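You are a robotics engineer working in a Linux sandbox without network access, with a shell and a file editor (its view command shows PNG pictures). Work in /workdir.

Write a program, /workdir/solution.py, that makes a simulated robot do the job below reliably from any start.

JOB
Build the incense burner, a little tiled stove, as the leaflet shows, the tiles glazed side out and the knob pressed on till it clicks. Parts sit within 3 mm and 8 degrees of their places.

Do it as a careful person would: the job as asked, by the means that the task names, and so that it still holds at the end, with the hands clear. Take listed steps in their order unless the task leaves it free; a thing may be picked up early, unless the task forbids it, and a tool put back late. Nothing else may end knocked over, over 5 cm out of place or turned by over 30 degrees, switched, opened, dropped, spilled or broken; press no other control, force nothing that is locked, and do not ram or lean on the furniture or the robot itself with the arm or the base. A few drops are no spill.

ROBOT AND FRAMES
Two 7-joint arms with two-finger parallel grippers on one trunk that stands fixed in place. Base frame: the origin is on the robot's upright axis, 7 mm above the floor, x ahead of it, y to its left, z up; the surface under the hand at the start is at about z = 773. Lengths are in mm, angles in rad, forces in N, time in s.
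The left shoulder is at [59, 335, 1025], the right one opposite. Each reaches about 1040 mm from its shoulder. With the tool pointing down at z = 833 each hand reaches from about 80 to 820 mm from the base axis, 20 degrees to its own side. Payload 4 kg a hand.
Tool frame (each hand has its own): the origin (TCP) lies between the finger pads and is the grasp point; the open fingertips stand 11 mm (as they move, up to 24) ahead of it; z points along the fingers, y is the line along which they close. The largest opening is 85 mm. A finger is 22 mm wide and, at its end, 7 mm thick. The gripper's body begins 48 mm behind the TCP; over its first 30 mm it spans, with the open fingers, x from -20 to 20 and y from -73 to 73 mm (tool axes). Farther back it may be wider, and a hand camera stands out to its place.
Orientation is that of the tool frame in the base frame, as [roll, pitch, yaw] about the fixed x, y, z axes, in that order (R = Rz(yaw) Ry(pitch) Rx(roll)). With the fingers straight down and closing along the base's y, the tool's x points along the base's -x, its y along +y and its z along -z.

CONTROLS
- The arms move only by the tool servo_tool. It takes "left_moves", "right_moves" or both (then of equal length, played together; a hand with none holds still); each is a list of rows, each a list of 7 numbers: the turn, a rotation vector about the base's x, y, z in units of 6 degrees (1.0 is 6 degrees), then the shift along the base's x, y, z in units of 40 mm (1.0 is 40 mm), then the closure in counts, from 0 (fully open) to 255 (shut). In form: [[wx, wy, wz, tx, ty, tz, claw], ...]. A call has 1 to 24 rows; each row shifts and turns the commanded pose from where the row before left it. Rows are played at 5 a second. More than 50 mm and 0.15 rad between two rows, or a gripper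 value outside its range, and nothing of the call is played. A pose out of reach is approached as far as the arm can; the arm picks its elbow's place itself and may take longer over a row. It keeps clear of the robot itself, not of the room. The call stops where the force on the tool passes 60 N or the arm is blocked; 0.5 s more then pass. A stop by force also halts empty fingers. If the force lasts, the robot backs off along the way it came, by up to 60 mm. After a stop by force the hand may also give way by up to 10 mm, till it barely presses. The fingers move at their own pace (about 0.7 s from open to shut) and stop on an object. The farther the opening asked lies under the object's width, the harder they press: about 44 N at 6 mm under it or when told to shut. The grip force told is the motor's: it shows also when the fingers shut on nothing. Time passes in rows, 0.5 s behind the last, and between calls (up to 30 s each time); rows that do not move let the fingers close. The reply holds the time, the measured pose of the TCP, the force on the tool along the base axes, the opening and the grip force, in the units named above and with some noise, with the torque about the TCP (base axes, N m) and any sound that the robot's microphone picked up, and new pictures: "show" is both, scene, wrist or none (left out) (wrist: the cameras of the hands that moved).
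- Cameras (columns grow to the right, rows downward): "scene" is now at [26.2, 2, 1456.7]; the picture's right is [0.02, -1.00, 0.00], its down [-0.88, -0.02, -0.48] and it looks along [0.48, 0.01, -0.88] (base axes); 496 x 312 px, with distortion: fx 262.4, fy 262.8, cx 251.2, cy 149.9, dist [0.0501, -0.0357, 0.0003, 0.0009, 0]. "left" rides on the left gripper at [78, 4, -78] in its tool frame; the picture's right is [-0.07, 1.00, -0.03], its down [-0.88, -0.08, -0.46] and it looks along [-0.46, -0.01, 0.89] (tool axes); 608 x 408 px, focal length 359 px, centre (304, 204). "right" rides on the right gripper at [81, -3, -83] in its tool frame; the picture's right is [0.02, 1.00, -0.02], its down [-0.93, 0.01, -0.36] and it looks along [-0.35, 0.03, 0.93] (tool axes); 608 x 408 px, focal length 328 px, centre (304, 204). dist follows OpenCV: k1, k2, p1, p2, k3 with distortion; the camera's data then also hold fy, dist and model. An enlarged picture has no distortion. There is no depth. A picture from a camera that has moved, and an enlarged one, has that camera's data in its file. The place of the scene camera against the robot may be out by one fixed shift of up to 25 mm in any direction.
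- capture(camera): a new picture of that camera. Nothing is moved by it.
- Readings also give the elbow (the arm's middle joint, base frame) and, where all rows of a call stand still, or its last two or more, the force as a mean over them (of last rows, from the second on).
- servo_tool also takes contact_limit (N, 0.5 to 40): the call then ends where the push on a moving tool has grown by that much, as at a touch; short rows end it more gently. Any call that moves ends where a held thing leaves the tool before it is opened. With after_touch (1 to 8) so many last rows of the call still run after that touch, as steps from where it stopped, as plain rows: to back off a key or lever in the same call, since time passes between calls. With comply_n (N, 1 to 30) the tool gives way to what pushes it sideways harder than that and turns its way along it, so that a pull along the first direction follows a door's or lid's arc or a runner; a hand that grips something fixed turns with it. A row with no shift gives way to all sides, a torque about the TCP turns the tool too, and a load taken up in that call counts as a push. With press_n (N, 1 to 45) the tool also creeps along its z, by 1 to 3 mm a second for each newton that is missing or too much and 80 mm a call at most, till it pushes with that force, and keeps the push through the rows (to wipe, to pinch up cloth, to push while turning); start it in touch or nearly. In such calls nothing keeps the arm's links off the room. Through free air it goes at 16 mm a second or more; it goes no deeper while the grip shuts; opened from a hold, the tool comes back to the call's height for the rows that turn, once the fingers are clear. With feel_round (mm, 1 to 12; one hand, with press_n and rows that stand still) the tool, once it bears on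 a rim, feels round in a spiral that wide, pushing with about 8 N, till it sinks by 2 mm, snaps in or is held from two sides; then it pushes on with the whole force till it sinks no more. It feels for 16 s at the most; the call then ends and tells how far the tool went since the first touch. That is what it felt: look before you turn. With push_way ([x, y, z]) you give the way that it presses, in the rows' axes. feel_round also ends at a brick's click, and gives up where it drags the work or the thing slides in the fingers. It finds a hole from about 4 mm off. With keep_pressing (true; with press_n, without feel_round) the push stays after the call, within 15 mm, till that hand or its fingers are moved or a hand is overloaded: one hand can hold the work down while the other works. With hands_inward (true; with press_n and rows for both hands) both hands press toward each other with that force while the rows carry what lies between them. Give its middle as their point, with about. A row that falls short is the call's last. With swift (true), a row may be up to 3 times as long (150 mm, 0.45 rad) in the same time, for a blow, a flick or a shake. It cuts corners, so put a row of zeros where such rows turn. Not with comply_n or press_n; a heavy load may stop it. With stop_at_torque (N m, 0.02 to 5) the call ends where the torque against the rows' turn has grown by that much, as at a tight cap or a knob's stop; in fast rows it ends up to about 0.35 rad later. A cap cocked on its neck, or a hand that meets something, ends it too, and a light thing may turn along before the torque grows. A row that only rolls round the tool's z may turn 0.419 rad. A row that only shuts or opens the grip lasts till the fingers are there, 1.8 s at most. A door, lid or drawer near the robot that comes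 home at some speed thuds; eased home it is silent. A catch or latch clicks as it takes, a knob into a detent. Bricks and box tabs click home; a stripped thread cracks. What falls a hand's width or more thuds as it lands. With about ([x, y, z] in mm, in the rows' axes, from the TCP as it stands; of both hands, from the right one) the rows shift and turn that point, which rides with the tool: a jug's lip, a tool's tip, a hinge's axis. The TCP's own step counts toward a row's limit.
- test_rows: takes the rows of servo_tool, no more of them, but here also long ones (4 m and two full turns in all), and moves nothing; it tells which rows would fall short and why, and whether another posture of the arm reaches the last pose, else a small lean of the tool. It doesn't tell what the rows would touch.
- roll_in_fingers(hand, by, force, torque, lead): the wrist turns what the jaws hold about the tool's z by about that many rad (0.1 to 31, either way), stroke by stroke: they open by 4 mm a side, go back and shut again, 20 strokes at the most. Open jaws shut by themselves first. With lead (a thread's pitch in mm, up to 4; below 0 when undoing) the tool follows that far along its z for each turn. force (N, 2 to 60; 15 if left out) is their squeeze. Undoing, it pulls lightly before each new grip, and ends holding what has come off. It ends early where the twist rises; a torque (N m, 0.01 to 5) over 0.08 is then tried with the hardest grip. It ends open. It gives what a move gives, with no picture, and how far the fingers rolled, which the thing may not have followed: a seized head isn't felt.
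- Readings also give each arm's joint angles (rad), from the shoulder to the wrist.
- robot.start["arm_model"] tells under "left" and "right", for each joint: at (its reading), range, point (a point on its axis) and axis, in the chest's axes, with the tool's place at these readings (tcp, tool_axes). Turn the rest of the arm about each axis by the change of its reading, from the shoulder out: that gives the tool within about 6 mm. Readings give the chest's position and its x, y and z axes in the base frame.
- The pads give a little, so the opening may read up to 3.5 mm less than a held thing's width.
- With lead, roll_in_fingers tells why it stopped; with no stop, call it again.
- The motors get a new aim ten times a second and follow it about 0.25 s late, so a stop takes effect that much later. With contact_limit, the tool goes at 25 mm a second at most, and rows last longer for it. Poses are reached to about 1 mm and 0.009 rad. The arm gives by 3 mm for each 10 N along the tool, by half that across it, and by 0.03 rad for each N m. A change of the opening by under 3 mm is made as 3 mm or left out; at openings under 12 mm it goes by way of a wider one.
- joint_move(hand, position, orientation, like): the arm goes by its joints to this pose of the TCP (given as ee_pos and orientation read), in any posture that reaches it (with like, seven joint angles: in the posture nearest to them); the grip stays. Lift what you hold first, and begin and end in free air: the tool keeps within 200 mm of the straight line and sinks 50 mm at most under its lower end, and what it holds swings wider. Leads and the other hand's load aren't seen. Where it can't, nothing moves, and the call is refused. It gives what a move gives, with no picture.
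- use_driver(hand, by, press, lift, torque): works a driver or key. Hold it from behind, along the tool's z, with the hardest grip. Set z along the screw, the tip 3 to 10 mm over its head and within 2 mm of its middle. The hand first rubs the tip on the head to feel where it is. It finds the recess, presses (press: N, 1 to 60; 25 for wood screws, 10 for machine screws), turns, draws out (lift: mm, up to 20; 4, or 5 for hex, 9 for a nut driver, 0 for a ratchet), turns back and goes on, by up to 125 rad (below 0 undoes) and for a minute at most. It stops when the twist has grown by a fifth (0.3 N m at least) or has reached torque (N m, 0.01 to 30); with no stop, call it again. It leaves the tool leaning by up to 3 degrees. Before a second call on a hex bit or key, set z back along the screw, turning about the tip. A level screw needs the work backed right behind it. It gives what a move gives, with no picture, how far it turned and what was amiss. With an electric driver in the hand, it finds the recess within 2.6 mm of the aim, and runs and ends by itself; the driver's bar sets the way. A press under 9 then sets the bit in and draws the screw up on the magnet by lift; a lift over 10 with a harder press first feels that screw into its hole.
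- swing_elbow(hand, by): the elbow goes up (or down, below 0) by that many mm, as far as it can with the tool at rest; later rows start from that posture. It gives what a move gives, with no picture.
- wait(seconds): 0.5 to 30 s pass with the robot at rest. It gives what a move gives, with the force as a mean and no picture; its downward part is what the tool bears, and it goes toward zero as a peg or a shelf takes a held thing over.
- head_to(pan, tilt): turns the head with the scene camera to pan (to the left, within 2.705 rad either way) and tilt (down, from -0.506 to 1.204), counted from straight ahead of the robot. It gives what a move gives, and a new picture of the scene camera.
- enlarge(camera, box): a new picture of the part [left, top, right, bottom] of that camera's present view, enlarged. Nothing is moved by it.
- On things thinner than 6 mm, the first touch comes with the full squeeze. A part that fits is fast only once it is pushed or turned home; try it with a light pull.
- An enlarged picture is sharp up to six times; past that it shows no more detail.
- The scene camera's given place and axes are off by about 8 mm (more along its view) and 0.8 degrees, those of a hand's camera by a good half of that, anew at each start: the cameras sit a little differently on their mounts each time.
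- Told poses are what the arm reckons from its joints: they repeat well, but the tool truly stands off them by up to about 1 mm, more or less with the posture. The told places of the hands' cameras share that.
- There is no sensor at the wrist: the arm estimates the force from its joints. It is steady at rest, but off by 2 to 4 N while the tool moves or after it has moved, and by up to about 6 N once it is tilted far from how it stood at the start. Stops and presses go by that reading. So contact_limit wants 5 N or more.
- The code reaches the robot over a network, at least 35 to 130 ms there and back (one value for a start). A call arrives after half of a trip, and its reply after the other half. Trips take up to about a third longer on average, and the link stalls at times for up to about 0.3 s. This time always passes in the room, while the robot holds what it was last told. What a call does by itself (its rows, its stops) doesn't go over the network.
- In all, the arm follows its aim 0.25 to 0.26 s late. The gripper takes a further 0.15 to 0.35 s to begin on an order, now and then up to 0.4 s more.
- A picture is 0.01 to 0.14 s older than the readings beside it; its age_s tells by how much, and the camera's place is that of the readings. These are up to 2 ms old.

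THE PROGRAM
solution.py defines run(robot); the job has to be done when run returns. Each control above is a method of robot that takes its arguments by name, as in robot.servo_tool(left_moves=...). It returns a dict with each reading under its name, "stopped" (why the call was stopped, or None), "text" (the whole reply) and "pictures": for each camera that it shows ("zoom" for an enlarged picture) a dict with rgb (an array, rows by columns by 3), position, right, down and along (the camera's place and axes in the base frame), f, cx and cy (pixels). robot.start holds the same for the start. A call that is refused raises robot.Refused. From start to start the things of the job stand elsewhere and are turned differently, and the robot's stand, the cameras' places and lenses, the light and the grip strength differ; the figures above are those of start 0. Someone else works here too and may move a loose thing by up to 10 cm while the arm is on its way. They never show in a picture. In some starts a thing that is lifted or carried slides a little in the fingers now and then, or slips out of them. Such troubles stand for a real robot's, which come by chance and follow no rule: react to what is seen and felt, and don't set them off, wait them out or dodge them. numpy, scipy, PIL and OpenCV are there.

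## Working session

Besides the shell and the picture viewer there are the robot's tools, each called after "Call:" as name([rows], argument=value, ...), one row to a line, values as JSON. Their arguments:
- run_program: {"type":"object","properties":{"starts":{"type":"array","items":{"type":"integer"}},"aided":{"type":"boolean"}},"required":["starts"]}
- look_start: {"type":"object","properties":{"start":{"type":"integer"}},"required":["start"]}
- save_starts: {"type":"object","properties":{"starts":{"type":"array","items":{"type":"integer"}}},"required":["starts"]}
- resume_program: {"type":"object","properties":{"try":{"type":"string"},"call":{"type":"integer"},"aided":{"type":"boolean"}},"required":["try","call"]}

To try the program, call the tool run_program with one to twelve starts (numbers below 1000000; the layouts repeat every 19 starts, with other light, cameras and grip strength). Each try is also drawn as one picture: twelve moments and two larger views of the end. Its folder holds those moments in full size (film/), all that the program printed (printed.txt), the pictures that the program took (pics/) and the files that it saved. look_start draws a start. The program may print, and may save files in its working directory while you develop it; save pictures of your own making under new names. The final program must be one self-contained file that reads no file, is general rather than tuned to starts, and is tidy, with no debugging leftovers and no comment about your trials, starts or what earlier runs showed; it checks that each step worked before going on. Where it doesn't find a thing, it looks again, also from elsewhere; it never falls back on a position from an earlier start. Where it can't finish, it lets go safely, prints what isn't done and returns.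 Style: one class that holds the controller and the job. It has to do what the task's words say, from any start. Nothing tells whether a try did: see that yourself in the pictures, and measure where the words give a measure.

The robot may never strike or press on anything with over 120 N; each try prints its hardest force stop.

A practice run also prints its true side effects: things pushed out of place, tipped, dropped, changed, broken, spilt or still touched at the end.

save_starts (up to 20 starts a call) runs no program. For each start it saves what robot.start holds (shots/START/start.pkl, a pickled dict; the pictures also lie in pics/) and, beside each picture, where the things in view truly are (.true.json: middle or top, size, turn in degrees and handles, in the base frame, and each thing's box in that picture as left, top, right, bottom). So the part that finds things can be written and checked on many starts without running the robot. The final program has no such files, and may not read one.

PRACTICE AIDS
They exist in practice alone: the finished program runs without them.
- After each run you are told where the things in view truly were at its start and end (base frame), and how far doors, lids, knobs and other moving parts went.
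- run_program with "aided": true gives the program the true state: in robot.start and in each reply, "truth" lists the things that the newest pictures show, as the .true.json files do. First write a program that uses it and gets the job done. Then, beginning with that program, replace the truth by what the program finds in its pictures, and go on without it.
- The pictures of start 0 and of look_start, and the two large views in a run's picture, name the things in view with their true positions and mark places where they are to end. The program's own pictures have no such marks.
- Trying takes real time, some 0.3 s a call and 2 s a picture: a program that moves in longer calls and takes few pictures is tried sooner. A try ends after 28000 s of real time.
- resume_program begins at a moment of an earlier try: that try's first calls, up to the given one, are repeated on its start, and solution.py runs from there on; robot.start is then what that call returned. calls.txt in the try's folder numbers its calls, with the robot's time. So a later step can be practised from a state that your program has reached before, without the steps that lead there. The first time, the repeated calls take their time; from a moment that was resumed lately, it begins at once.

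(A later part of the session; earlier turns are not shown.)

```bash
cd /workdir; cat src/a_geo.py src/b_models.py
```

```text
"""Builds the tiled incense burner with two arms, guided by the two hand cameras.

Every part has a small solid model. Colour finds the parts, fitting the models' edges to the
pictures measures them, and each part is lined up with its seat while both are in view.
Lengths are in mm, angles in rad, and poses are 4 x 4 matrices.
"""
from functools import cache, partial
from itertools import islice, product
from types import SimpleNamespace as Record

import cv2
import numpy as np
from scipy.ndimage import maximum_filter
from scipy.optimize import least_squares
from scipy.spatial import ConvexHull
from scipy.spatial.transform import Rotation

# ---------------------------------------------------------------- poses

X, Y, Z = np.eye(3)
norm = np.linalg.norm


def unit(v):
    return v / np.maximum(norm(v, axis=-1, keepdims=True), 1e-9)


def wrap(angle, period=2 * np.pi):
    return (angle + period / 2) % period - period / 2


def rot(vector):
    return cv2.Rodrigues(np.array(vector, float))[0]


def rotvec(matrix):
    return Rotation.from_matrix(matrix[:3, :3]).as_rotvec()


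def pose(position=(0, 0, 0), axes=np.eye(3)):
    matrix = np.eye(4)
    matrix[:3, :3], matrix[:3, 3] = axes, position
    return matrix


def turn(vector):
    return pose(axes=rot(vector))


def inverse(matrix):
    return np.linalg.inv(matrix)


def apply(matrix, points):
    return np.asarray(points, float) @ matrix[:3, :3].T + matrix[:3, 3]


def heading(vector):
    return np.arctan2(vector[1], vector[0])


def nudged(matrix, change):
    """The pose shifted by change[:3] and turned about its own origin by change[3:6]."""
    return pose(matrix[:3, 3] + change[:3], rot(change[3:6]) @ matrix[:3, :3])


def shortest_turn(start, end):
    """The least rotation that takes one direction to another."""
    axis = np.cross(start, end)
    angle = np.arctan2(norm(axis), np.dot(start, end))
    if norm(axis) < 1e-6:
        axis = np.cross(start, X if abs(start[0]) < 0.7 else Y)
    return rot(unit(axis) * angle)


# ---------------------------------------------------------------- solid models

GREY, WHITE, GREEN, TAN, RED, BRASS, BROWN, DARK = range(8)


def box(xs, ys, zs, colour):
    return np.array(list(product(xs, ys, zs)), float), colour


def rounded(xs, ys, zs, radius, colour):
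    """A box with rounded edges."""
    corners = box(xs, ys, zs, colour)[0]
    eighth = unit(np.array(list(product((0, 1), repeat=3))[1:], float)) - 1
    return (corners[:, None] + radius * np.sign(corners - corners.mean(0))[:, None] * eighth).reshape(-1, 3), colour


def lathe(profile, colour, sides=32):
    """A convex solid of revolution about z, from (radius, height) pairs."""
    angles = np.arange(sides) * 2 * np.pi / sides
    return np.array([(r * np.cos(a), r * np.sin(a), z) for r, z in profile for a in angles]), colour


def depths(shape, points):
    """How far each point lies outside each solid of the shape (below 0 inside)."""
    return np.maximum.reduceat(points @ shape.planes[:, :3].T + shape.planes[:, 3], shape.first, axis=1)


def hull_edges(corners, hull, spacing):
    """Points along a convex solid's edges, with their directions and the two faces' normals."""
    rows = []
    for face, neighbours in enumerate(hull.neighbors):
        for opposite, other in enumerate(neighbours):
            one, two = hull.equations[face, :3], hull.equations[other, :3]
            if other > face and one @ two < 0.99999:
                a, b = corners[np.delete(hull.simplices[face], opposite)]
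                count = max(1, round(norm(b - a) / spacing))
                points = a + np.outer((np.arange(count) + 0.5) / count, b - a)
                rows.append(np.c_[points, np.tile(np.r_[unit(b - a), one, two], (count, 1))])
    return np.vstack(rows)


def hull_skin(corners, hull, spacing):
    """Points spread evenly over a convex solid's surface, with their normals."""
    a, b, c = corners[hull.simplices].transpose(1, 0, 2)
    area = np.cumsum(norm(np.cross(b - a, c - a), axis=1) / 2)
    index = np.arange(max(8, int(area[-1] / spacing ** 2))) + 0.5
    face = np.searchsorted(area, index / len(index) * area[-1])
    u, v = index * 0.7548777 % 1, index * 0.5698403 % 1
    u, v = np.where(u + v > 1, 1 - u, u)[:, None], np.where(u + v > 1, 1 - v, v)[:, None]
    return np.c_[a[face] + u * (b - a)[face] + v * (c - a)[face], hull.equations[face, :3]]


def make_shape(solids, scale=1.0, spacing=2.0, skin_spacing=3.0):
    """Joins convex solids into one model with sampled edges and surface."""
    corners = [points * scale for points, _ in solids]
    hulls = [ConvexHull(points) for points in corners]
    planes = [np.unique(hull.equations.round(5), axis=0) for hull in hulls]
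    colours = np.array([colour for _, colour in solids])
    shape = Record(planes=np.vstack(planes), first=np.cumsum([0] + [len(p) for p in planes[:-1]]),
                   solids=corners, colours=colours, corners=np.vstack(corners))
    edges = [hull_edges(c, h, spacing) for c, h in zip(corners, hulls)]
    colour = np.repeat(colours, [len(e) for e in edges])
    point, along, one, two = np.hsplit(np.vstack(edges), 4)
    alike = colour[:, None] == colours
    past_one = depths(shape, point + 0.06 * one - 0.02 * two) < 0
    past_two = depths(shape, point + 0.06 * two - 0.02 * one) < 0
    keep = ~((past_one | past_two) & alike).any(1) & ~(past_one.any(1) & past_two.any(1))
    shape.edge, shape.along, shape.one, shape.two = point[keep], along[keep], one[keep], two[keep]
    shape.edge_colour = colour[keep]
    shape.flatness = (shape.one * shape.two).sum(1)
    skins = [hull_skin(c, h, skin_spacing) for c, h in zip(corners, hulls)]
    point, normal = np.hsplit(np.vstack(skins), 2)
    keep = (depths(shape, point + 0.06 * normal) > 0).all(1)
    shape.skin, shape.normal = point[keep], normal[keep]
    shape.skin_colour = np.repeat(colours, [len(s) for s in skins])[keep]
    shape.low, shape.high = shape.corners.min(0), shape.corners.max(0)
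    shape.middle = (shape.low + shape.high) / 2
    shape.radius = norm(shape.corners - shape.middle, axis=1).max()
    return shape


def hidden_by(shape, eye, points, margin=-0.05):
    """Which points the shape, grown by the margin, hides from the eye (all in the shape's frame)."""
    rays = points - eye
    hidden = np.zeros(len(points), bool)
    near = norm(np.cross(unit(rays), shape.middle - eye), axis=1) < shape.radius + 2 * abs(margin)
    if near.any():
        outside = (shape.planes[:, :3] @ eye + shape.planes[:, 3] - margin).astype(np.float32)
        rate = (rays[near] @ shape.planes[:, :3].T + 1e-7).astype(np.float32)
        crossing = -outside / rate
        enter = np.maximum.reduceat(np.where(rate < 0, crossing, 0), shape.first, axis=1)
        leave = np.minimum.reduceat(np.where(rate > 0, crossing, 1), shape.first, axis=1)
        hidden[near] = (np.maximum(enter, 0) < np.minimum(leave, 1)).any(1)
    return hidden


# ---------------------------------------------------------------- the kit, at scale 1
# Each part's origin is the middle of its foot. The stove's front and a tile's glaze face -y.

BASE_TOP, POST_TOP, POST_PITCH, STOVE_Y = 16.0, 99.2, 54.75, 8.8
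TILE_HEIGHT, CORNICE_PLUG, CORNICE_TOP = 41.2, 7.7, 16.2
BOARD_HALF, BOARD_THICKNESS = np.array([131.1, 448.8]), 9.3


def frame_solids():
    solids = [box((-103.75, 103.75), (-55.7, 55.7), (0, BASE_TOP), WHITE),
              box((-51.7, -3), (-51.8, -27.5), (BASE_TOP - 1, BASE_TOP + 0.3), DARK)]
    for i, j in product((-1, 1), repeat=2):
        solids.append(box((i * 74.6, i * 95.4), (STOVE_Y + j * 17.8, STOVE_Y + j * 25.2),
                          (BASE_TOP - 1, BASE_TOP + 0.07), GREY))
    a, b = 4.6, 7.7
    middle = [((-a, a), (-b, b)), ((-b, b), (a, b)), ((-b, b), (-b, -a))]
    corner = [((-a, b), (-a, b)), ((a, b), (-b, b)), ((-b, b), (a, b)), ((-b, -a), (-b, -a))]
    for i, j in product((-1, 0, 1), (-1, 1)):
        for xs, ys in corner if i else middle:
            solids.append(box(i * POST_PITCH + (i or 1) * np.array(xs), STOVE_Y + j * (POST_PITCH / 2 + np.array(ys)),
                              (BASE_TOP, POST_TOP), GREEN))
    return solids


def board_solids():
    """The work board with its racks; the origin is on its top, and x points to the leaflet."""
    deep, wide = BOARD_HALF
    solids = [box((-deep, deep), (-wide, wide), (-BOARD_THICKNESS, -0.1), TAN),
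              box((4.9 - deep, deep - 4.9), (4.9 - wide, wide - 4.9), (-1, 0), GREY)]
    for x, end, rail in product((-24.5, -93.0), (-1, 1), (-1, 1)):
        solids.append(box((x + rail * 4.9, x + rail * 11.4), (end * 127.3, end * 318.6), (0, 10.7), TAN))
    return solids


def leaflet_solids():
    """The room that the leaflet and its stand may take behind the board."""
    return [(np.array([(x, y, z) for y in (-236, 176) for x, z in ((139, -9), (255, 275), (330, 275), (330, -9))],
                      float), WHITE)]


TILE = [rounded((-22.4, 22.4), (-0.6, 3.6), (0, TILE_HEIGHT), 1.0, TAN),
        rounded((-22.4, 22.4), (-3.6, -0.6), (0, TILE_HEIGHT), 1.0, GREEN)]
BENCH_LEGS = [box((-9.5, 9.5), (end * 18.6, end * 24.35), (0, 21.9), TAN) for end in (-1, 1)]
SOLIDS = {
    "frame": frame_solids(),
    "board": board_solids(),
    "leaflet": leaflet_solids(),
    "tile": TILE,
    "door": TILE + [box((-15.7, 15.7), (-4.2, -3.6), (5.5, 33.5), DARK), box((-13.5, -4.5), (-5.4, -4.2), (18, 21.5), BRASS)],
    "bench": [rounded((-11.5, 11.5), (-29.9, 29.9), (27.6, 33.1), 1.9, RED),
              rounded((-11.6, 11.6), (-30.3, 30.3), (21.9, 27.6), 1.0, TAN)] + BENCH_LEGS,
    "cornice": [rounded((-67.3, 67.3), (-40, 40), (CORNICE_PLUG, CORNICE_TOP), 2.8, GREEN),
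                rounded((-49.8, 49.8), (-18.3, 18.3), (0, CORNICE_PLUG + 2), 1.8, TAN),
                lathe([(22.1, CORNICE_TOP), (22.1, 24.3)], WHITE),
                lathe([(18.4, 23), (18.4, 24.37)], GREEN)],
    "dish": [lathe([(16.75, 0), (17.5, 0.75), (17.5, 16.85), (16.75, 17.6)], BRASS),
             lathe([(8.7, 17.75), (8.7, 17.85)], BRASS, 24)],
    "cone": [lathe([(6.7, 0), (6.7, 12.8), (1.5, 23.4)], BROWN, 24)],
    "dome": [lathe([(27.5, 0), (27.4, 22), (25.7, 32), (21.4, 40), (15, 45.5), (5, 48.5)], WHITE),
             lathe([(2.9, 48), (2.9, 55.5), (1.9, 57)], BRASS, 16)],
    "knob": [lathe([(7.8, 0), (7.8, 8.3)], GREEN, 24),
             lathe([(6.7, 8.3), (7.95, 12.6), (6.6, 17), (2.8, 21.2)], GREEN, 24)],
}
KIT = {"cornice": 1, "dome": 1, "bench": 2, "dish": 1, "tile": 12, "cone": 1, "knob": 1}
# The turn about z after which a part looks the same; round parts have none.
PERIODS = {"tile": 2 * np.pi, "door": 2 * np.pi, "bench": np.pi, "cornice": np.pi}
# How a part may stand, and how it may lie after a fall: its upward direction and the colour it shows.
RESTS = {"tile": [(Z, GREEN)], "door": [(Z, GREEN)], "cornice": [(Z, GREEN)],
         "bench": [(Z, RED), (unit(Z + 0.2 * Y), RED)], "dish": [(Z, BRASS), (unit(Z + 0.5 * X), BRASS)],
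         "cone": [(Z, BROWN), (X, BROWN)], "dome": [(Z, WHITE), (unit(Z + 0.25 * X), WHITE)],
         "knob": [(X, GREEN), (Z, GREEN)]}
FALLS = {"tile": [(-Y, GREEN), (Y, TAN), (X, GREEN)], "door": [(-Y, DARK), (Y, TAN), (X, GREEN), (-X, GREEN)],
         "cornice": [(unit(Z + 0.2 * X), GREEN), (unit(Z + 0.3 * Y), GREEN)],
         "bench": [(X, RED), (Y, RED), (-Z, TAN)], "dish": [(X, BRASS), (-Z, BRASS)],
         "cone": [], "dome": [(X, WHITE), (unit(X - Z), WHITE)], "knob": []}
# The ways to hold a part: the turn that takes its y to the fingers' closing line, its width there, the point
# between the pads, how far the fingertips reach past that point, the tool's pitches, and how much less it is liked.
BY_X, BY_Y, BY_Z = Z * np.pi / 2, Z * 0, X * np.pi / 2
SLIGHT, STEEP, SQUARE = (0, 0.14, 0.28, 0.42), (0.55, 0.7, 0.8, 0.9, 1.05), (1.3, 1.57, 1.85)
TILE_HOLDS = [(BY_Y, 8, (x, 0, 34), inset, SLIGHT[:3], 0.1 * abs(x) + cost)
              for x in (-4, 0, 4) for inset, cost in ((10.5, 0), (7.5, 0.8), (5.5, 1.5))]
TILE_HOLDS += [(BY_Y, 8, (x, 0, 33), 8, STEEP + SLIGHT[3:], 4) for x in (-13, 0, 13)]
TILE_HOLDS += [(BY_X, 44.8, (0, y, 22), 0, STEEP + SLIGHT[:1] + SQUARE[1:2], 4) for y in (-5.5, -4.5, -2, 2, 4.5, 5.5)]
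HOLDS = {"tile": TILE_HOLDS, "door": TILE_HOLDS,
         "bench": [(BY_Y, 60.6, (0, 0, 26), 9, SLIGHT, 0), (BY_X, 23.2, (0, 0, 26), 7, SLIGHT, 0.8),
                   (BY_Y, 60.6, (0, 0, 24), 3, STEEP + SQUARE + (2.2, 2.36, 2.5), 3),
                   (BY_X, 23.2, (0, 0, 26), 7, STEEP + SQUARE, 3)],
         "cornice": [(Z * k * np.pi / 8, 44.2, (0, 0, 21), 3.3, SLIGHT[:3], 0) for k in range(8)],
         "dish": [(BY_Y, 35, (0, 0, 14), 4.2, SLIGHT, 0), (BY_Y, 35, (0, 0, 10), 2, STEEP + SQUARE + (2.36,), 3)],
         "dome": [(BY_Y, 55, (0, 0, 17), 8, SLIGHT, 0), (BY_Y, 55, (0, 0, 17), 4, SLIGHT, 1.5),
                  (BY_Y, 55, (0, 0, 18), 7, STEEP + SQUARE, 3)],
         "cone": [(BY_Y, 13.4, (x, 0, 10), 2.6, SLIGHT, 0.3 * abs(x)) for x in (-5, 0, 5)]
         + [(BY_Y, 13.4, (0, 0, 10 + k / 2), k, STEEP, 3 - k / 2) for k in (0, 1, 2)]
         + [(BY_Y, 13.4, (0, 0, 8), 4, SQUARE, 2), (BY_Z, 23.4, (0, 0, 11.7), 4, SLIGHT, 4)],
         "knob": [(BY_Y, 15.7, (0, 0, 9), 5, SLIGHT[:2], 0)]
         + [(BY_Y, 15.7, (0, 0, 9.5 + k / 2), k, STEEP, 3 - k / 2) for k in (1, 2, 3)]
         + [(BY_Y, 15.7, (0, 0, z), 5, SQUARE, 2 + 0.2 * abs(z - 9)) for z in (4, 9, 14)]
         + [(BY_Z, 21.2, (x, 0, 10.6), 5, SLIGHT[::2], 4 + 0.2 * abs(x)) for x in (-5, 0, 5)]}


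def seat_list():
    """The leaflet's steps: name, kind, what it sits on, place and yaw there, and the depth of its way in."""
    half, end = POST_PITCH / 2, POST_PITCH
    bays = [("front left", -half, -half, 0), ("front right", half, -half, 0), ("right", end, 0, 1),
            ("back right", half, half, 2), ("back left", -half, half, 2), ("left", -end, 0, 3)]
    seats = [(f"{name} bench", "bench", "frame", (x, STOVE_Y, BASE_TOP - 6.4), 0, 6.4)
             for name, x in (("left", -85), ("right", 85))]
    for row, z in (("lower", BASE_TOP), ("upper", BASE_TOP + TILE_HEIGHT)):
        for name, x, y, quarters in bays:
            kind = "door" if (row, name) == ("lower", "front left") else "tile"
            seats.append((f"{row} {name} {kind}", kind, "frame", (x, STOVE_Y + y, z), quarters * np.pi / 2, POST_TOP - z))
    return seats + [("cornice", "cornice", "frame", (0, STOVE_Y, POST_TOP - CORNICE_PLUG), 0, CORNICE_PLUG),
                    ("dish", "dish", "cornice", (0, 0, CORNICE_TOP), 0, 8.1),
                    ("cone", "cone", "dish", (0, 0, 11.3), 0, 6.3),
                    ("dome", "dome", "cornice", (0, 0, CORNICE_TOP), 0, 33.0),
                    ("knob", "knob", "dome", (0, 0, 48.5), 0, 8.5)]


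# ---------------------------------------------------------------- the hand, in its tool frame

def fingertip(gap):
    """How far the fingertips stand ahead of the TCP at this opening."""
    return 11 + np.sqrt(57.15 ** 2 - (gap / 2 - 5) ** 2) - np.sqrt(57.15 ** 2 - 37.5 ** 2)


def pad_solids(gap):
    tip = fingertip(gap)
    outline = [(side * x, tip - back) for side in (-1, 1) for x, back in ((11, 37.5), (11, 3.5), (9.5, 1.3), (7.3, 0))]
    return [(np.array([(x, side * (gap / 2 + y), z) for x, z in outline for y in (0, 6.5)]), DARK) for side in (-1, 1)]


def finger_solids(gap):
    tip, inner = fingertip(gap), gap / 2
    links = [(7.5, [(inner + y, tip - back) for y in (6, 12.8) for back in (4.5, 38)]),
             (14.5, [(inner, tip - 37.5), (inner + 14, tip - 37.5), (inner + 33, tip - 44), (inner + 33, tip - 58),
                     (inner, tip - 58)]),
             (15.0, [(inner + 20, tip - 50), (inner + 33, tip - 48), (68, tip - 88), (68, tip - 106), (30, -100)]),
             (15.0, [(inner, tip - 44), (inner + 12, tip - 44), (19, -82), (7, -82)]),
             (19.5, [(0.62 * inner + y, tip - 63) for y in (2, 15)] + [(19, -82), (7, -82)])]
    return pad_solids(gap) + [(np.array([(x, side * y, z) for y, z in outline for x in (-half, half)]), DARK)
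                              for half, outline in links for side in (-1, 1)]


# The pads' bright side faces, which the camera sees, with the fingers fully open.
PAD_FACES = [box((11.75, 11.85), (side * 43.67, side * 48.73), (-27.4, 6.4), GREY) for side in (-1, 1)]
BODY_SOLIDS = [(np.array([(x, s * y, z) for x in (-20, 20) for s in (-1, 1) for y, z in ((22, -48), (43, -82), (43, -98))],
                         float), DARK),
               lathe([(22, -88), (39, -98), (47, -150), (50, -350)], DARK, 12),
               box((-60, -30), (-20, 20), (-125, -78), DARK),
               box((58, 108), (-24, 24), (-118, -66), DARK),
               box((30, 86), (-49, 49), (-170, -112), DARK)]


@cache
def hand_model(gap):
    """The fingers as a shape, and points all over the hand, at an opening in whole mm."""
    fingers = make_shape(finger_solids(gap), spacing=6, skin_spacing=9)
    body = make_shape(BODY_SOLIDS, spacing=14, skin_spacing=16)
    return Record(fingers=fingers, points=np.vstack([fingers.corners, fingers.edge, fingers.skin,
                                                     body.corners, body.edge[body.flatness < 0.6], body.skin]))
```

```bash
cd /workdir; cat src/g_see.py src/c_fit.py; cat off.py lg.sh sub.py
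```

```text
    # ------------------------------------------------------------ measuring things

    def read_colours(self, view):
        """Sorts a view's pixels by colour, with the board as the grey card."""
        if view.colours is None:
            where = locate(view, apply(self.board.pose, lattice(np.arange(-115, 116, 5), np.arange(-425, 426, 5))))
            tones = sample(view.tone, where[in_picture(view, where)])
            if view.hand.grey is not None:
                change = 2 * np.log(tones / view.hand.grey)
                tones = tones[(np.ptp(change, axis=1) < 0.12) & (abs(change[:, 1]) < 0.4)]
            if len(tones) > 250:
                view.hand.grey = np.median(tones, axis=0)
            height = (view.tool @ view.hand.mount)[2, 3] - self.board.pose[2, 3]
            view.colours = np.dstack([colour_maps(view, view.hand.grey), edge_maps(view, round(view.focal / height))])

    def screens(self, view, middle, radius, apart_from=()):
        """The fingers, and the things that may hide some of this ball from the camera."""
        camera = camera_from_base(view)
        way = unit(apply(camera, middle))
        screens = [finger_screen(view)]
        for thing in self.others(*apart_from):
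            shape = self.shape(thing.kind)
            place = inverse(view.hand.mount) @ view.hand.grip if thing is view.hand.load else camera @ thing.pose
            if norm(np.cross(way, apply(place, shape.middle))) < shape.radius + radius:
                screens.append((shape, place, -0.3))
        return screens

    def measure(self, kind, place, views, apart_from=(), spread=LOOSE, reaches=(2.5, 2, 1.5, 1, 1, 0.7), axes=np.eye(3)):
        """Fits a part to the views, from a pose near its own. The quality tells how well it fits (up to 1)."""
        shape = self.shape(kind)
        centred = place @ pose(shape.middle)

        def moved(change):
            return nudged(centred, np.r_[axes @ change[:3], axes @ change[3:]]) @ pose(-shape.middle)

        sights = [(view, shape, lambda change, camera=camera_from_base(view): camera @ moved(change),
                   self.screens(view, centred[:3, 3], shape.radius, apart_from))
                  for view in views if in_picture(view, locate(view, apply(place, shape.edge[::20]))).any()]
        fit = fit_edges(sights, spread, reaches)
        matches = [[0.0] * 4]
        for view, _, to_camera, screens in sights:
            self.read_colours(view)
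            matches.append(colour_matches(view, shape, to_camera(fit.values), screens))
        fit.kind, fit.pose, fit.colour = kind, moved(fit.values), np.concatenate(matches).mean()
        fit.quality = fit.share * fit.count / (fit.count + 15) * fit.colour ** 0.4
        return fit

    def improve(self, fit, views, apart_from=(), enough=0.68):
        """Fits again from shifted and tipped poses for as long as that helps."""
        shape = self.shape(fit.kind)
        changes = np.diag([3.5] * 3 + [min(0.4, 8 / shape.radius)] * 3)
        for _ in range(4):
            if fit.quality > enough:
                break
            starts = [fit.pose @ nudged(pose(shape.middle), change) @ pose(-shape.middle)
                      for change in np.vstack([changes, -changes, np.zeros(6)])]
            best = max((self.measure(fit.kind, start, views, apart_from) for start in starts), key=lambda f: f.quality)
            gain, fit = best.quality - fit.quality, best
            if gain < 0.03:
                break
        return fit

    def overlaps(self, kind, place, other, margin=-1.5):
        """Whether a good share of a part's surface lies inside another thing, grown by the margin."""
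        shape, other_shape = self.shape(kind), self.shape(other.kind)
        if norm(apply(place, shape.middle) - self.middle(other)) > shape.radius + other_shape.radius:
            return False
        points = (shape.skin + margin * shape.normal)[::len(shape.skin) // 100 + 1]
        return (depths(other_shape, apply(inverse(other.pose) @ place, points)).min(1) < 0).mean() > 0.1

    def search(self, kind, views, count, middle, half, fallen=False):
        """The best fits of a kind of part, within half (along the board's x and y) of the middle."""
        shape, cell = self.shape(kind), 2.0 if self.shape(kind).radius < 40 else 3.5
        levels = (-9, -4.5, 0, 5, 10.5, 16) if fallen else (-9, -4.5, 0)
        centre = apply(inverse(self.board.pose), middle)
        xs, ys = (np.arange(centre[k] - half[k], centre[k] + half[k], cell) for k in (0, 1))
        field = apply(self.board.pose, [lattice(xs, ys, level) for level in levels])
        for view in views:
            self.read_colours(view)
        guesses = []
        for up, colour in RESTS[kind] + FALLS[kind] * fallen:
            solids = [(apply(thing.pose, corners), own) for thing in self.things
                      for corners, own in zip(self.shape(thing.kind).solids, self.shape(thing.kind).colours)]
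            top = self.board.pose[2, 3]
            solids = [corners for corners, own in solids if corners[:, 2].max() > top + (2 if own == colour else 20)]
            period = PERIODS.get(kind) if abs(up[2]) == 1 else 2 * np.pi
            guesses += sightings(views, [open_sight(view, solids) for view in views], shape, (up, colour), period, field, cell)
        fits = []
        for _, place in sorted(guesses, key=lambda guess: -guess[0]):
            near = [fit for fit in fits if self.overlaps(kind, place, fit)]
            alike = [fit for fit in near if fit.pose[2, :3] @ place[2, :3] > 0.7]
            if len(alike) < 3 and all(fit.quality < 0.6 for fit in near) and len(fits) < 5 * count + 20:
                place = self.measure(kind, place, views, spread=LEVEL, reaches=(2, 2, 1.5, 1)).pose
                fits.append(self.measure(kind, place, views, reaches=(1.2, 1, 0.7, 0.7)))
        chosen = []
        for fit in sorted(fits, key=lambda fit: -fit.quality):
            taken = any(self.overlaps(kind, fit.pose, other, margin) for other in chosen for margin in (-1.5, 2.5))
            taken |= any(self.overlaps(kind, fit.pose, other, -3) for other in self.others(self.board))
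            if not taken and len(chosen) < count + 2:
                chosen.append(self.improve(fit, views, enough=0.6))
        return [fit for fit in sorted(chosen, key=lambda fit: -fit.quality) if fit.quality > 0.44][:count]

    # ------------------------------------------------------------ getting to know the scene

    def spot_frame(self, hand, near):
        """Finds the frame roughly from high above, looking from other sides if need be."""
        for dx, dy, spin in ((0, 0, 0.7), (-60, 60, 1.6), (60, -60, 1.2), (-40, -150, 0.7), (0, 180, 1.2)):
            self.face(hand, near + (dx, dy, 0), 430, hand.side * spin, 0.2)
            view = self.wide_view(hand)
            place, likeness = match_frame(view, near + (dx, dy, 0), 180, np.radians(np.arange(0, 360, 5)))
            if likeness > 0.65:
                return place, view
        raise Setback("the frame is not in sight")

    def calibrate(self):
        """Measures the frame, the kit's size and where the cameras truly sit, from views all round the frame."""
        self.things, self.board, self.scale, self.shapes = [], None, 1.0, {}
        rough, view = self.spot_frame(self.hands[1], np.array([460.0, 60.0, 785.0]))
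        self.frame = self.add_thing("frame", rough)
        self.add_thing("leaflet", pose(rough[:3, 3] - 60 * X))
        views = [view]
        for hand in self.hands[::-1]:
            for distance, spin, pitch, roll in ((260, 0.3, -0.25, 0), (230, 0.8, 0.45, 0), (330, 1.57, -0.2, 0.4),
                                                (350, 1.7, 0.35, -0.2), (210, 2.9, 0.15, 0)):
                self.face(hand, self.middle(self.frame), distance, hand.side * spin, pitch, hand.side * roll)
                views.append(self.wide_view(hand))
        self.fit_cameras(views, rough)
        self.board = self.add_thing("board", pose(self.frame.pose[:3, 3] - 20 * X))
        beside = apply(self.frame.pose, self.scale * lattice(np.arange(-150, 151, 6), np.arange(-105, 106, 6), 1)).reshape(-1, 3)
        beside = beside[depths(self.shape("frame"), apply(inverse(self.frame.pose), beside)).min(1) > 15]
        beside = beside[abs(beside[:, 0] - self.board.pose[0, 3]) < 70]
        for hand in self.hands:
            tones = [sample(view.tone, locate(view, beside)) for view in views if view.hand is hand]
            hand.grey = np.median(np.vstack(tones), axis=0)

    def fit_cameras(self, views, rough):
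        """Fits the frame's pose and size, and each hand's camera mount and the offset of its pads, to the views."""
        spread = np.array([20, 20, 20, 1e-4, 1e-4, 0.1, 0.03] + [5, 5, 5, 0.01, 0.01, 0.01, 0.7, 0.7, 0.05] * 2)

        def own(hand, values):
            return values[7:16] if hand.side > 0 else values[16:]

        def to_camera(view, values):
            mount = nudged(view.hand.told_mount, own(view.hand, values))
            return inverse(view.tool @ mount) @ nudged(rough, values) @ np.diag([1 + values[6]] * 3 + [1])

        def pads_to_camera(hand, values):
            return inverse(nudged(hand.told_mount, own(hand, values))) @ pose(own(hand, values)[6:])

        def misfit(shares):
            seen = [pixels(view, apply(to_camera(view, shares * spread), marks)) for view in views]
            return np.r_[shares, np.subtract(seen, matched).ravel() / 4]

        marks, yaws = [(-40, 0, BASE_TOP), (40, 0, BASE_TOP)], heading(rough[:3, 0]) + np.radians([-4, -2, 0, 2, 4])
        matched = [locate(view, apply(match_frame(view, rough[:3, 3], 35, yaws)[0], marks)) for view in views]
        start = least_squares(misfit, np.zeros(len(spread)), loss="soft_l1").x * spread
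        sights = [(view, self.shape("frame"), partial(to_camera, view), [finger_screen(view, 8)]) for view in views]
        fit = fit_edges(sights, spread, (6, 5, 4, 4, 3, 3, 2, 2, 1.5, 1, 0.7, 0.7), start)
        if np.sort(fit.shares)[1] < 0.45 or abs(fit.values[6]) > 0.12:
            raise Setback("the views of the frame do not agree")
        pads = make_shape(PAD_FACES, spacing=0.7)
        sights += [(view, pads, partial(pads_to_camera, view.hand), []) for view in views]
        values = fit_edges(sights, spread, (2.5, 2, 1.5, 1, 1, 0.7, 0.5), fit.values).values
        for hand in self.hands:
            hand.mount, hand.pads = nudged(hand.told_mount, own(hand, values)), own(hand, values)[6:]
        self.frame.pose, self.scale, self.shapes = nudged(rough, values), 1 + values[6], {}

    def sweep(self):
        """Fine views of the whole board and the table around it."""
        views = []
        for hand in self.hands:
            for across, roll in ((130, -0.3), (90, 0.3), (290, 0.3), (290, -0.3), (430, 0)):
                self.face(hand, apply(self.board.pose, (-15, hand.side * across, 0)), 350, hand.side * 1.57, 0.3, hand.side * roll)
                views.append(self.wide_view(hand, fine=True))
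                self.read_colours(views[-1])
        return views

    def survey(self):
        """Finds the board and the loose parts."""
        self.things, self.missing = [thing for thing in self.things if thing.kind not in KIT], []
        views = self.sweep()
        place, likeness = match_board(views, self.scale, self.frame.pose[:3, 3])
        if likeness < 0.4:
            raise Setback("the board is not in sight")
        fits = [self.measure("board", place @ pose(Y * along), views, [self.board], LEVEL) for along in (-3, 0, 3)]
        for thing in self.loose("board", "leaflet"):
            thing.pose = max(fits, key=lambda fit: fit.share).pose
        for kind, count in KIT.items():
            fits = self.search(kind, views, count, apply(self.board.pose, 30 * X), (200, 480 if kind == "tile" else 570))
            for fit in fits:
                self.add_thing(kind, fit.pose)
            self.missing += [Record(kind=kind, near=None) for _ in range(count - len(fits))]
        self.tell_door(views)

    def tell_door(self, views):
        """Marks the tile whose glazed face shows a dark plate in these views as the fire door."""
        plate = self.scale * lattice(np.arange(-12, 13, 2), np.arange(22, 31, 2), -4.3).reshape(-1, 3)[:, (0, 2, 1)]
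        for tile in self.loose("tile"):
            for view in views:
                to_camera = camera_from_base(view) @ tile.pose
                if unit(inverse(to_camera)[:3, 3])[1] < -0.2:
                    screens = self.screens(view, self.middle(tile), 30, [tile])
                    points = apply(tile.pose, plate[unobstructed(view, self.shape("tile"), to_camera, plate, screens)])
                    tile.plate += look_up(view, locate(view, points), DARK).sum(), len(points)
        door = max(self.loose("tile"), key=lambda tile: tile.plate[0] / (tile.plate[1] + 10), default=None)
        if door and door.plate[0] > 0.5 * (door.plate[1] + 20):
            door.kind = "door"

    def seek_door(self):
        """Looks at the glazed faces, those seen least first, until the fire door shows."""
        for tile in sorted(self.loose("tile"), key=lambda tile: tile.plate[1]):
            if self.loose("door"):
                break
            hand = self.nearer_hand(self.middle(tile))
            self.face(hand, self.middle(tile), 200, heading(tile.pose[:3, 1]), -0.15)
            view = self.wide_view(hand, fine=True)
            self.read_colours(view)
            self.tell_door([view])

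    def nearer_hand(self, point):
        return min(self.hands, key=lambda hand: norm(point - hand.shoulder) + 1000 * bool(hand.load))

    def look_around(self, hand, point, distance, fine=True):
        """Views of a place from three sides."""
        views = []
        for spin, pitch, roll in ((1.57, 0.05, 0), (1.3, 0.5, 0.3), (1.8, 0.5, -0.3)):
            self.face(hand, point, distance, hand.side * spin, pitch, hand.side * roll)
            views.append(self.wide_view(hand, fine))
        return views

    def lose(self, thing, near):
        self.things = self.others(thing)
        self.missing.append(Record(kind=thing.kind, near=np.r_[near[:2], self.board.pose[2, 3]]))

    def find_again(self, entry, seat_place):
        """Looks for a missing part where it was last seen, and then everywhere."""
        for near in (entry.near, None)[entry.near is None:]:
            if near is None:
                views, near, half = self.sweep(), apply(self.board.pose, 50 * X), (230, 590)
            else:
                views, half = self.look_around(self.nearer_hand(near), near, 300), (150, 150)
            fits = [fit for fit in [self.measure(entry.kind, seat_place, views)] if fit.quality > 0.5]
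            fits += self.search(entry.kind, views, 1, near, half)
            if not fits or fits[0].quality < 0.6:
                fits += self.search(entry.kind, views, 1, near, half, fallen=True)
            if fits:
                self.add_thing(entry.kind, max(fits, key=lambda fit: fit.quality).pose)
                self.missing = [other for other in self.missing if other is not entry]
                return
        entry.near = None

    def move_stove(self, place):
        change = place @ inverse(self.frame.pose)
        for thing in self.things:
            if thing.built:
                thing.pose = change @ thing.pose

    def find_stove(self, hand):
        """Measures anew where the stove stands."""
        views = self.look_around(hand, self.frame.pose[:3, 3], 400, fine=False)
        yaws, before = heading(self.frame.pose[:3, 0]) + np.radians(np.arange(-75, 76, 3)), self.frame.pose
        fits = []
        for start in [before] + [match_frame(view, before[:3, 3], 130, yaws)[0] for view in views]:
            self.move_stove(start)
            fits.append(self.measure("frame", start, views, [self.frame], LEVEL, (6, 5, 4, 3, 2, 2, 1, 1)))
        best = max(fits, key=lambda fit: fit.share)
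        self.move_stove(best.pose if best.share > 0.4 else before)
        if best.share <= 0.4:
            raise Setback("the stove is not in sight")
        self.stove_in_doubt = False

# ---------------------------------------------------------------- fitting models to pictures

# How freely a fit may shift (mm) and turn (rad) a part: at will, or only across a level top.
LOOSE, LEVEL = (3, 3, 2, 0.08, 0.08, 0.15), (3, 3, 0.03, 0.004, 0.004, 0.15)
# The same for a part that has been measured before, and, in the tool's axes, for one between the pads.
RESTING, HELD = (2, 2, 0.2, 0.004, 0.004, 0.08), (1.0, 0.5, 0.2, 0.01, 0.004, 0.01)


def pixels(view, points):
    """Picture coordinates of points that are given in the camera's frame."""
    return points[..., :2] / np.maximum(points[..., 2:], 1.0) * view.focal + view.centre


def sample(image, where, border=cv2.BORDER_REPLICATE):
    """The image's values at any array of picture coordinates."""
    flat = where.reshape(-1, 2).astype(np.float32)
    padded = np.zeros((len(flat) // 1024 + 1, 1024, 2), np.float32)
    padded.reshape(-1, 2)[:len(flat)] = flat
    values = cv2.remap(image, padded, None, cv2.INTER_LINEAR, borderMode=border)
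    return values.reshape((-1,) + image.shape[2:])[:len(flat)].reshape(where.shape[:-1] + image.shape[2:])


def in_picture(view, where, margin=3):
    height, width = view.rgb.shape[:2]
    return ((where > margin) & (where < (width - 1 - margin, height - 1 - margin))).all(-1)


def unobstructed(view, shape, to_camera, points, screens):
    """Which of a shape's points show; screens are other (shape, pose in the camera's frame, margin)."""
    seen = apply(to_camera, points)
    free = in_picture(view, pixels(view, seen)) & (seen[:, 2] > 20)
    free[free] = ~hidden_by(shape, inverse(to_camera)[:3, 3], points[free])
    for screen, place, margin in screens:
        back = inverse(place)
        free[free] = ~hidden_by(screen, back[:3, 3], apply(back, seen[free]), margin)
    return free


def visible_edges(view, shape, to_camera, screens, flatness=0.6):
    """Indices of the edge points that show as creases or outline."""
    to_eye = inverse(to_camera)[:3, 3] - shape.edge
    one, two = (to_eye * shape.one).sum(1) > 0, (to_eye * shape.two).sum(1) > 0
    index = np.flatnonzero((one ^ two) | (one & two & (shape.flatness < flatness)))
    return index[unobstructed(view, shape, to_camera, shape.edge[index], screens)]


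def edge_pixels(view, shape, to_camera, index):
    """Where the edge points fall in the picture, and the directions across the edges there."""
    where = pixels(view, apply(to_camera, shape.edge[index]))
    along = unit(pixels(view, apply(to_camera, shape.edge[index] + 0.1 * shape.along[index])) - where)
    return where, along[:, ::-1] * (1, -1)


def edge_strength(view, where, across):
    """How clearly the picture shows an edge across the given direction, from 0 to 1."""
    slope = norm(sample(view.tone, where + across) - sample(view.tone, where - across), axis=-1)
    sideways = across[..., ::-1] * (1, -1)
    other = norm(sample(view.tone, where + sideways) - sample(view.tone, where - sideways), axis=-1)
    return np.maximum(slope - other, 0) / (slope + 0.12)


def nearest_edges(view, where, across, reach):
    """Offsets to the likeliest picture edges within reach pixels, and their weights."""
    steps = np.arange(-np.ceil(reach) - 2, np.ceil(reach) + 3)
    line = where[:, None] + steps[:, None] * across[:, None]
    sideways = 1.5 * across[:, None, ::-1] * (1, -1)
    profile = sum(sample(view.tone, line + k * sideways) for k in (-1, 0, 1)) / 3
    slope = norm(profile[:, 2:] - profile[:, :-2], axis=2)
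    before, here, after = slope[:, :-2], slope[:, 1:-1], slope[:, 2:]
    clarity = here ** 2 / (here ** 2 + 0.05 ** 2) * ((here >= before) & (here > after) & (here > 0.015))
    best = np.arange(len(where)), (clarity * here ** 0.25 * np.exp(-(steps[2:-2] / reach) ** 2)).argmax(1)
    bend = np.minimum(before[best] - 2 * here[best] + after[best], -1e-6)
    offset = steps[2:-2][best[1]] + np.clip((before[best] - after[best]) / (2 * bend), -0.5, 0.5)
    return offset, clarity[best]


def fit_edges(sights, spread, reaches, start=None):
    """Finds the parameters that lay the models' edges on the pictures' edges.

    A sight is (view, shape, function from the parameters to the shape's pose in the camera's
    frame, screens). Spread is each parameter's prior deviation from zero, and reaches are the
    search widths in mm, round by round. Returns the parameters, their deviations and the share
    of each sight's edges that was found.
    """
    spread = np.asarray(spread, float)
    values = np.zeros(len(spread)) if start is None else np.array(start, float)
    found = np.zeros((len(sights), 2))
    indices = [None] * len(sights)
    for number, reach in enumerate(reaches):
        slopes, offsets, weights, widths = [np.zeros((0, len(spread)))], [[]], [[]], [[]]
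        for k, (view, shape, place, screens) in enumerate(sights):
            to_camera = place(values)
            if number % 2 == 0:
                indices[k] = visible_edges(view, shape, to_camera, screens)
            index = indices[k]
            found[k] = 0, len(index)
            if len(index) < 4:
                continue
            where, across = edge_pixels(view, shape, to_camera, index)
            per_mm = view.focal / np.median(apply(to_camera, shape.edge[index])[:, 2])
            width = np.clip(reach * per_mm, 1.6, 60)
            offset, weight = nearest_edges(view, where, across, width)
            found[k, 0] = (np.minimum(2 * weight, 1) * (abs(offset) < max(1.0, 0.45 * per_mm))).sum()
            moved = [pixels(view, apply(place(values + step), shape.edge[index])) for step in np.diag(spread * 1e-3)]
            slopes.append(((np.array(moved) - where) * across).sum(2).T * 1e3)
            offsets.append(offset)
            weights.append(0.1 * weight / (1 + (0.25 * per_mm) ** 2))
            widths.append(np.full(len(index), width))
        slope, offset, weight, width = (np.concatenate(a) for a in (slopes, offsets, weights, widths))
        step = np.zeros(len(spread))
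        for _ in range(4):
            trust = weight / (1 + ((offset - slope @ step) / (0.5 * width)) ** 2) ** 2
            normal = slope.T * trust @ slope + np.eye(len(spread))
            step = np.linalg.solve(normal, slope.T @ (trust * offset) - values / spread)
        values = values + step * spread
    return Record(values=values, deviation=np.sqrt(np.diag(inverse(normal))) * spread,
                  shares=found[:, 0] / np.maximum(found[:, 1], 1), count=found[:, 1].sum(),
                  share=found[:, 0].sum() / max(found[:, 1].sum(), 1))

from devlib import *
import time,sys
exec(''.join(open(f).read() for f in sorted(glob.glob('/workdir/src/*.py'))))
KIND={'model bench':'bench','stove tile':'tile','fire door tile':'tile','stove cornice':'cornice','incense dish':'dish','incense cone':'cone','stove dome':'dome','dome knob':'knob'}
def setup(s,tags=['survey']):
    c=pickle.load(open('tmp/cal.pkl','rb'))[s]; d=f'runs/009_start{s}'
    b=StoveBuilder(Record(start=pickle.load(open(d+'/start.pkl','rb'))))
    for h in b.hands: h.mount=c[h.name]
    V,_=loadviews(d,tags,{h.name:h for h in b.hands}); b.scale=c['scale']
    b.frame=b.add_thing('frame',c['F']); b.board=b.add_thing('board',c['B2']); b.add_thing('leaflet',c['B2'])
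    return b,V
def show(b,kind,P,V,n=2,size=200,apart=()):
    sh=b.shape(kind); m=apply(P,sh.middle); R=[]
    for v in V:
        sc=b.screens(v,m,sh.radius,apart); k=len(visible_edges(v,sh,camera_from_base(v)@P,sc))
        if k>5: R.append((k,v,sc))
    R.sort(key=lambda r:-r[0])
    return [draw(v,[(sh,camera_from_base(v)@P,sc)],2,crop=size) for k,v,sc in R[:n]]
def records(f):
    R=[]
    with open(f,'rb') as o:
        while True:
            try: R.append(pickle.load(o))
            except EOFError: return R
def builder(d,state=None,cls=None):
    b=(cls or StoveBuilder)(Record(start=pickle.load(open(d+'/start.pkl','rb'))))
    vars(b).update(pickle.loads(state or records(d+'/states.pkl')[-1][1])); return b
def asview(b,r):
    v=Record(**r); v.hand=[h for h in b.hands if h.name==r['hand']][0]; v.rgb=cv2.imdecode(r['jpg'],1)[:,:,::-1].copy()
    v.tone=toned(v.rgb,len(v.rgb)>500); v.colours=None; return v
def at_view(d,n):
    r=[r for r in records(d+'/views.pkl') if r['n']==n][0]; b=builder(d,r['state']); return b,asview(b,r)
# lg.sh run from to : compact log lines
sed -n "$2,$3p" runs/$1/log.txt | sed -E "s/ q \[[^]]*\]//; s/\[ +/[/g; s/([^ ]) +/\1 /g; s/\{'contact_limit': /L/; s/the commanded pose is now the measured one//; s/\{'stopped': '?(stopped)?//" | cut -c1-${4:-190}
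def sub(p,a,b):
    s=open(p).read(); assert s.count(a)>=1,(p,a); open(p,'w').write(s.replace(a,b))
```

```bash
cd /workdir; grep -n "^def " src/d_find.py src/e_arm.py; sed -n '/^def slide_scores/,/^$/p' src/d_find.py; sed -n '/^def tool_axes/,$p' src/e_arm.py
```

```text
src/d_find.py:7:def toned(rgb, seams=False):
src/d_find.py:18:def camera_from_base(view):
src/d_find.py:22:def locate(view, points):
src/d_find.py:27:def lattice(xs, ys, z=0.0):
src/d_find.py:31:def finger_screen(view, margin=1.0):
src/d_find.py:35:def match_frame(view, near, reach, yaws):
src/d_find.py:58:def match_board(views, scale, near):
src/d_find.py:76:def ramp(values, zero, one):
src/d_find.py:80:def colour_maps(view, grey):
src/d_find.py:99:def edge_maps(view, reach):
src/d_find.py:110:def look_up(view, where, layers):
src/d_find.py:117:def colour_matches(view, shape, to_camera, screens):
src/d_find.py:125:def slide_scores(view, shape, to_camera, screens, way, offsets):
src/d_find.py:142:def open_sight(view, solids):
src/d_find.py:155:def evidence(view, sight, points, colours):
src/d_find.py:163:def likeness(views, sights, shape, axes, spots, samples=36):
src/d_find.py:181:def sightings(views, sights, shape, rest, period, field, cell):
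src/e_arm.py:8:def tool_axes(spin, pitch=0.0, roll=0.0):
src/e_arm.py:13:def lean_and_spin(tool):
src/e_arm.py:18:def posture(shoulder, tool):
src/e_arm.py:32:def straight_path(start, end, extra_spin=0.0, step=42.0):
def slide_scores(view, shape, to_camera, screens, way, offsets):
    """How well a shape's edges and their colours show (0 to 1) when it is shifted this way by each offset.

def tool_axes(spin, pitch=0.0, roll=0.0):
    """Fingers down, spun about the upright, then tipped about the tool's y and x."""
    return rot(Z * spin) @ DOWN @ rot(Y * pitch) @ rot(X * roll)


def lean_and_spin(tool):
    lean = shortest_turn(-Z, tool[:3, 2])
    return rotvec(lean), heading(-lean.T @ tool[:3, 0])


def posture(shoulder, tool):
    """With the elbow up: the margin (mm) to the arm's limits, and the last joint's angle."""
    reach = tool[:3, 3] - WRIST_TO_TOOL * tool[:3, 2] - shoulder
    span = norm(reach)
    way = reach / span
    along = (UPPER_ARM ** 2 - FOREARM ** 2 + span ** 2) / (2 * span)
    up = Z + 0.25 * np.sign(shoulder[1]) * Y
    elbow = along * way + np.sqrt(max(UPPER_ARM ** 2 - along ** 2, 1.0)) * unit(up - (up @ way) * way)
    forearm = unit(reach - elbow) @ tool[:3, :3]
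    bend = np.arccos(np.clip(forearm[2], -1, 1))
    margin = min(span - 250, 722 - span, (bend - 0.22) * 200, (1.98 - bend) * 200, reach[0] - 90)
    return margin, heading(forearm)


def straight_path(start, end, extra_spin=0.0, step=42.0):
    """Poses from start (left out) to end, one for each row, slower at both ends."""
    (lean, spin), (end_lean, end_spin) = lean_and_spin(start), lean_and_spin(end)
    swing, shift = wrap(end_spin - spin) + extra_spin, end[:3, 3] - start[:3, 3]
    rows = max(norm(shift) / step, (abs(swing) + norm(end_lean - lean)) / 0.14)
    lengths = np.r_[0.5, np.ones(int(np.ceil(rows)) - 1), 0.5] if rows > 0.5 else np.ones(1)
    return [pose(start[:3, 3] + s * shift, rot(lean + s * (end_lean - lean)) @ tool_axes(spin + s * swing))
            for s in np.cumsum(lengths) / lengths.sum()]
```

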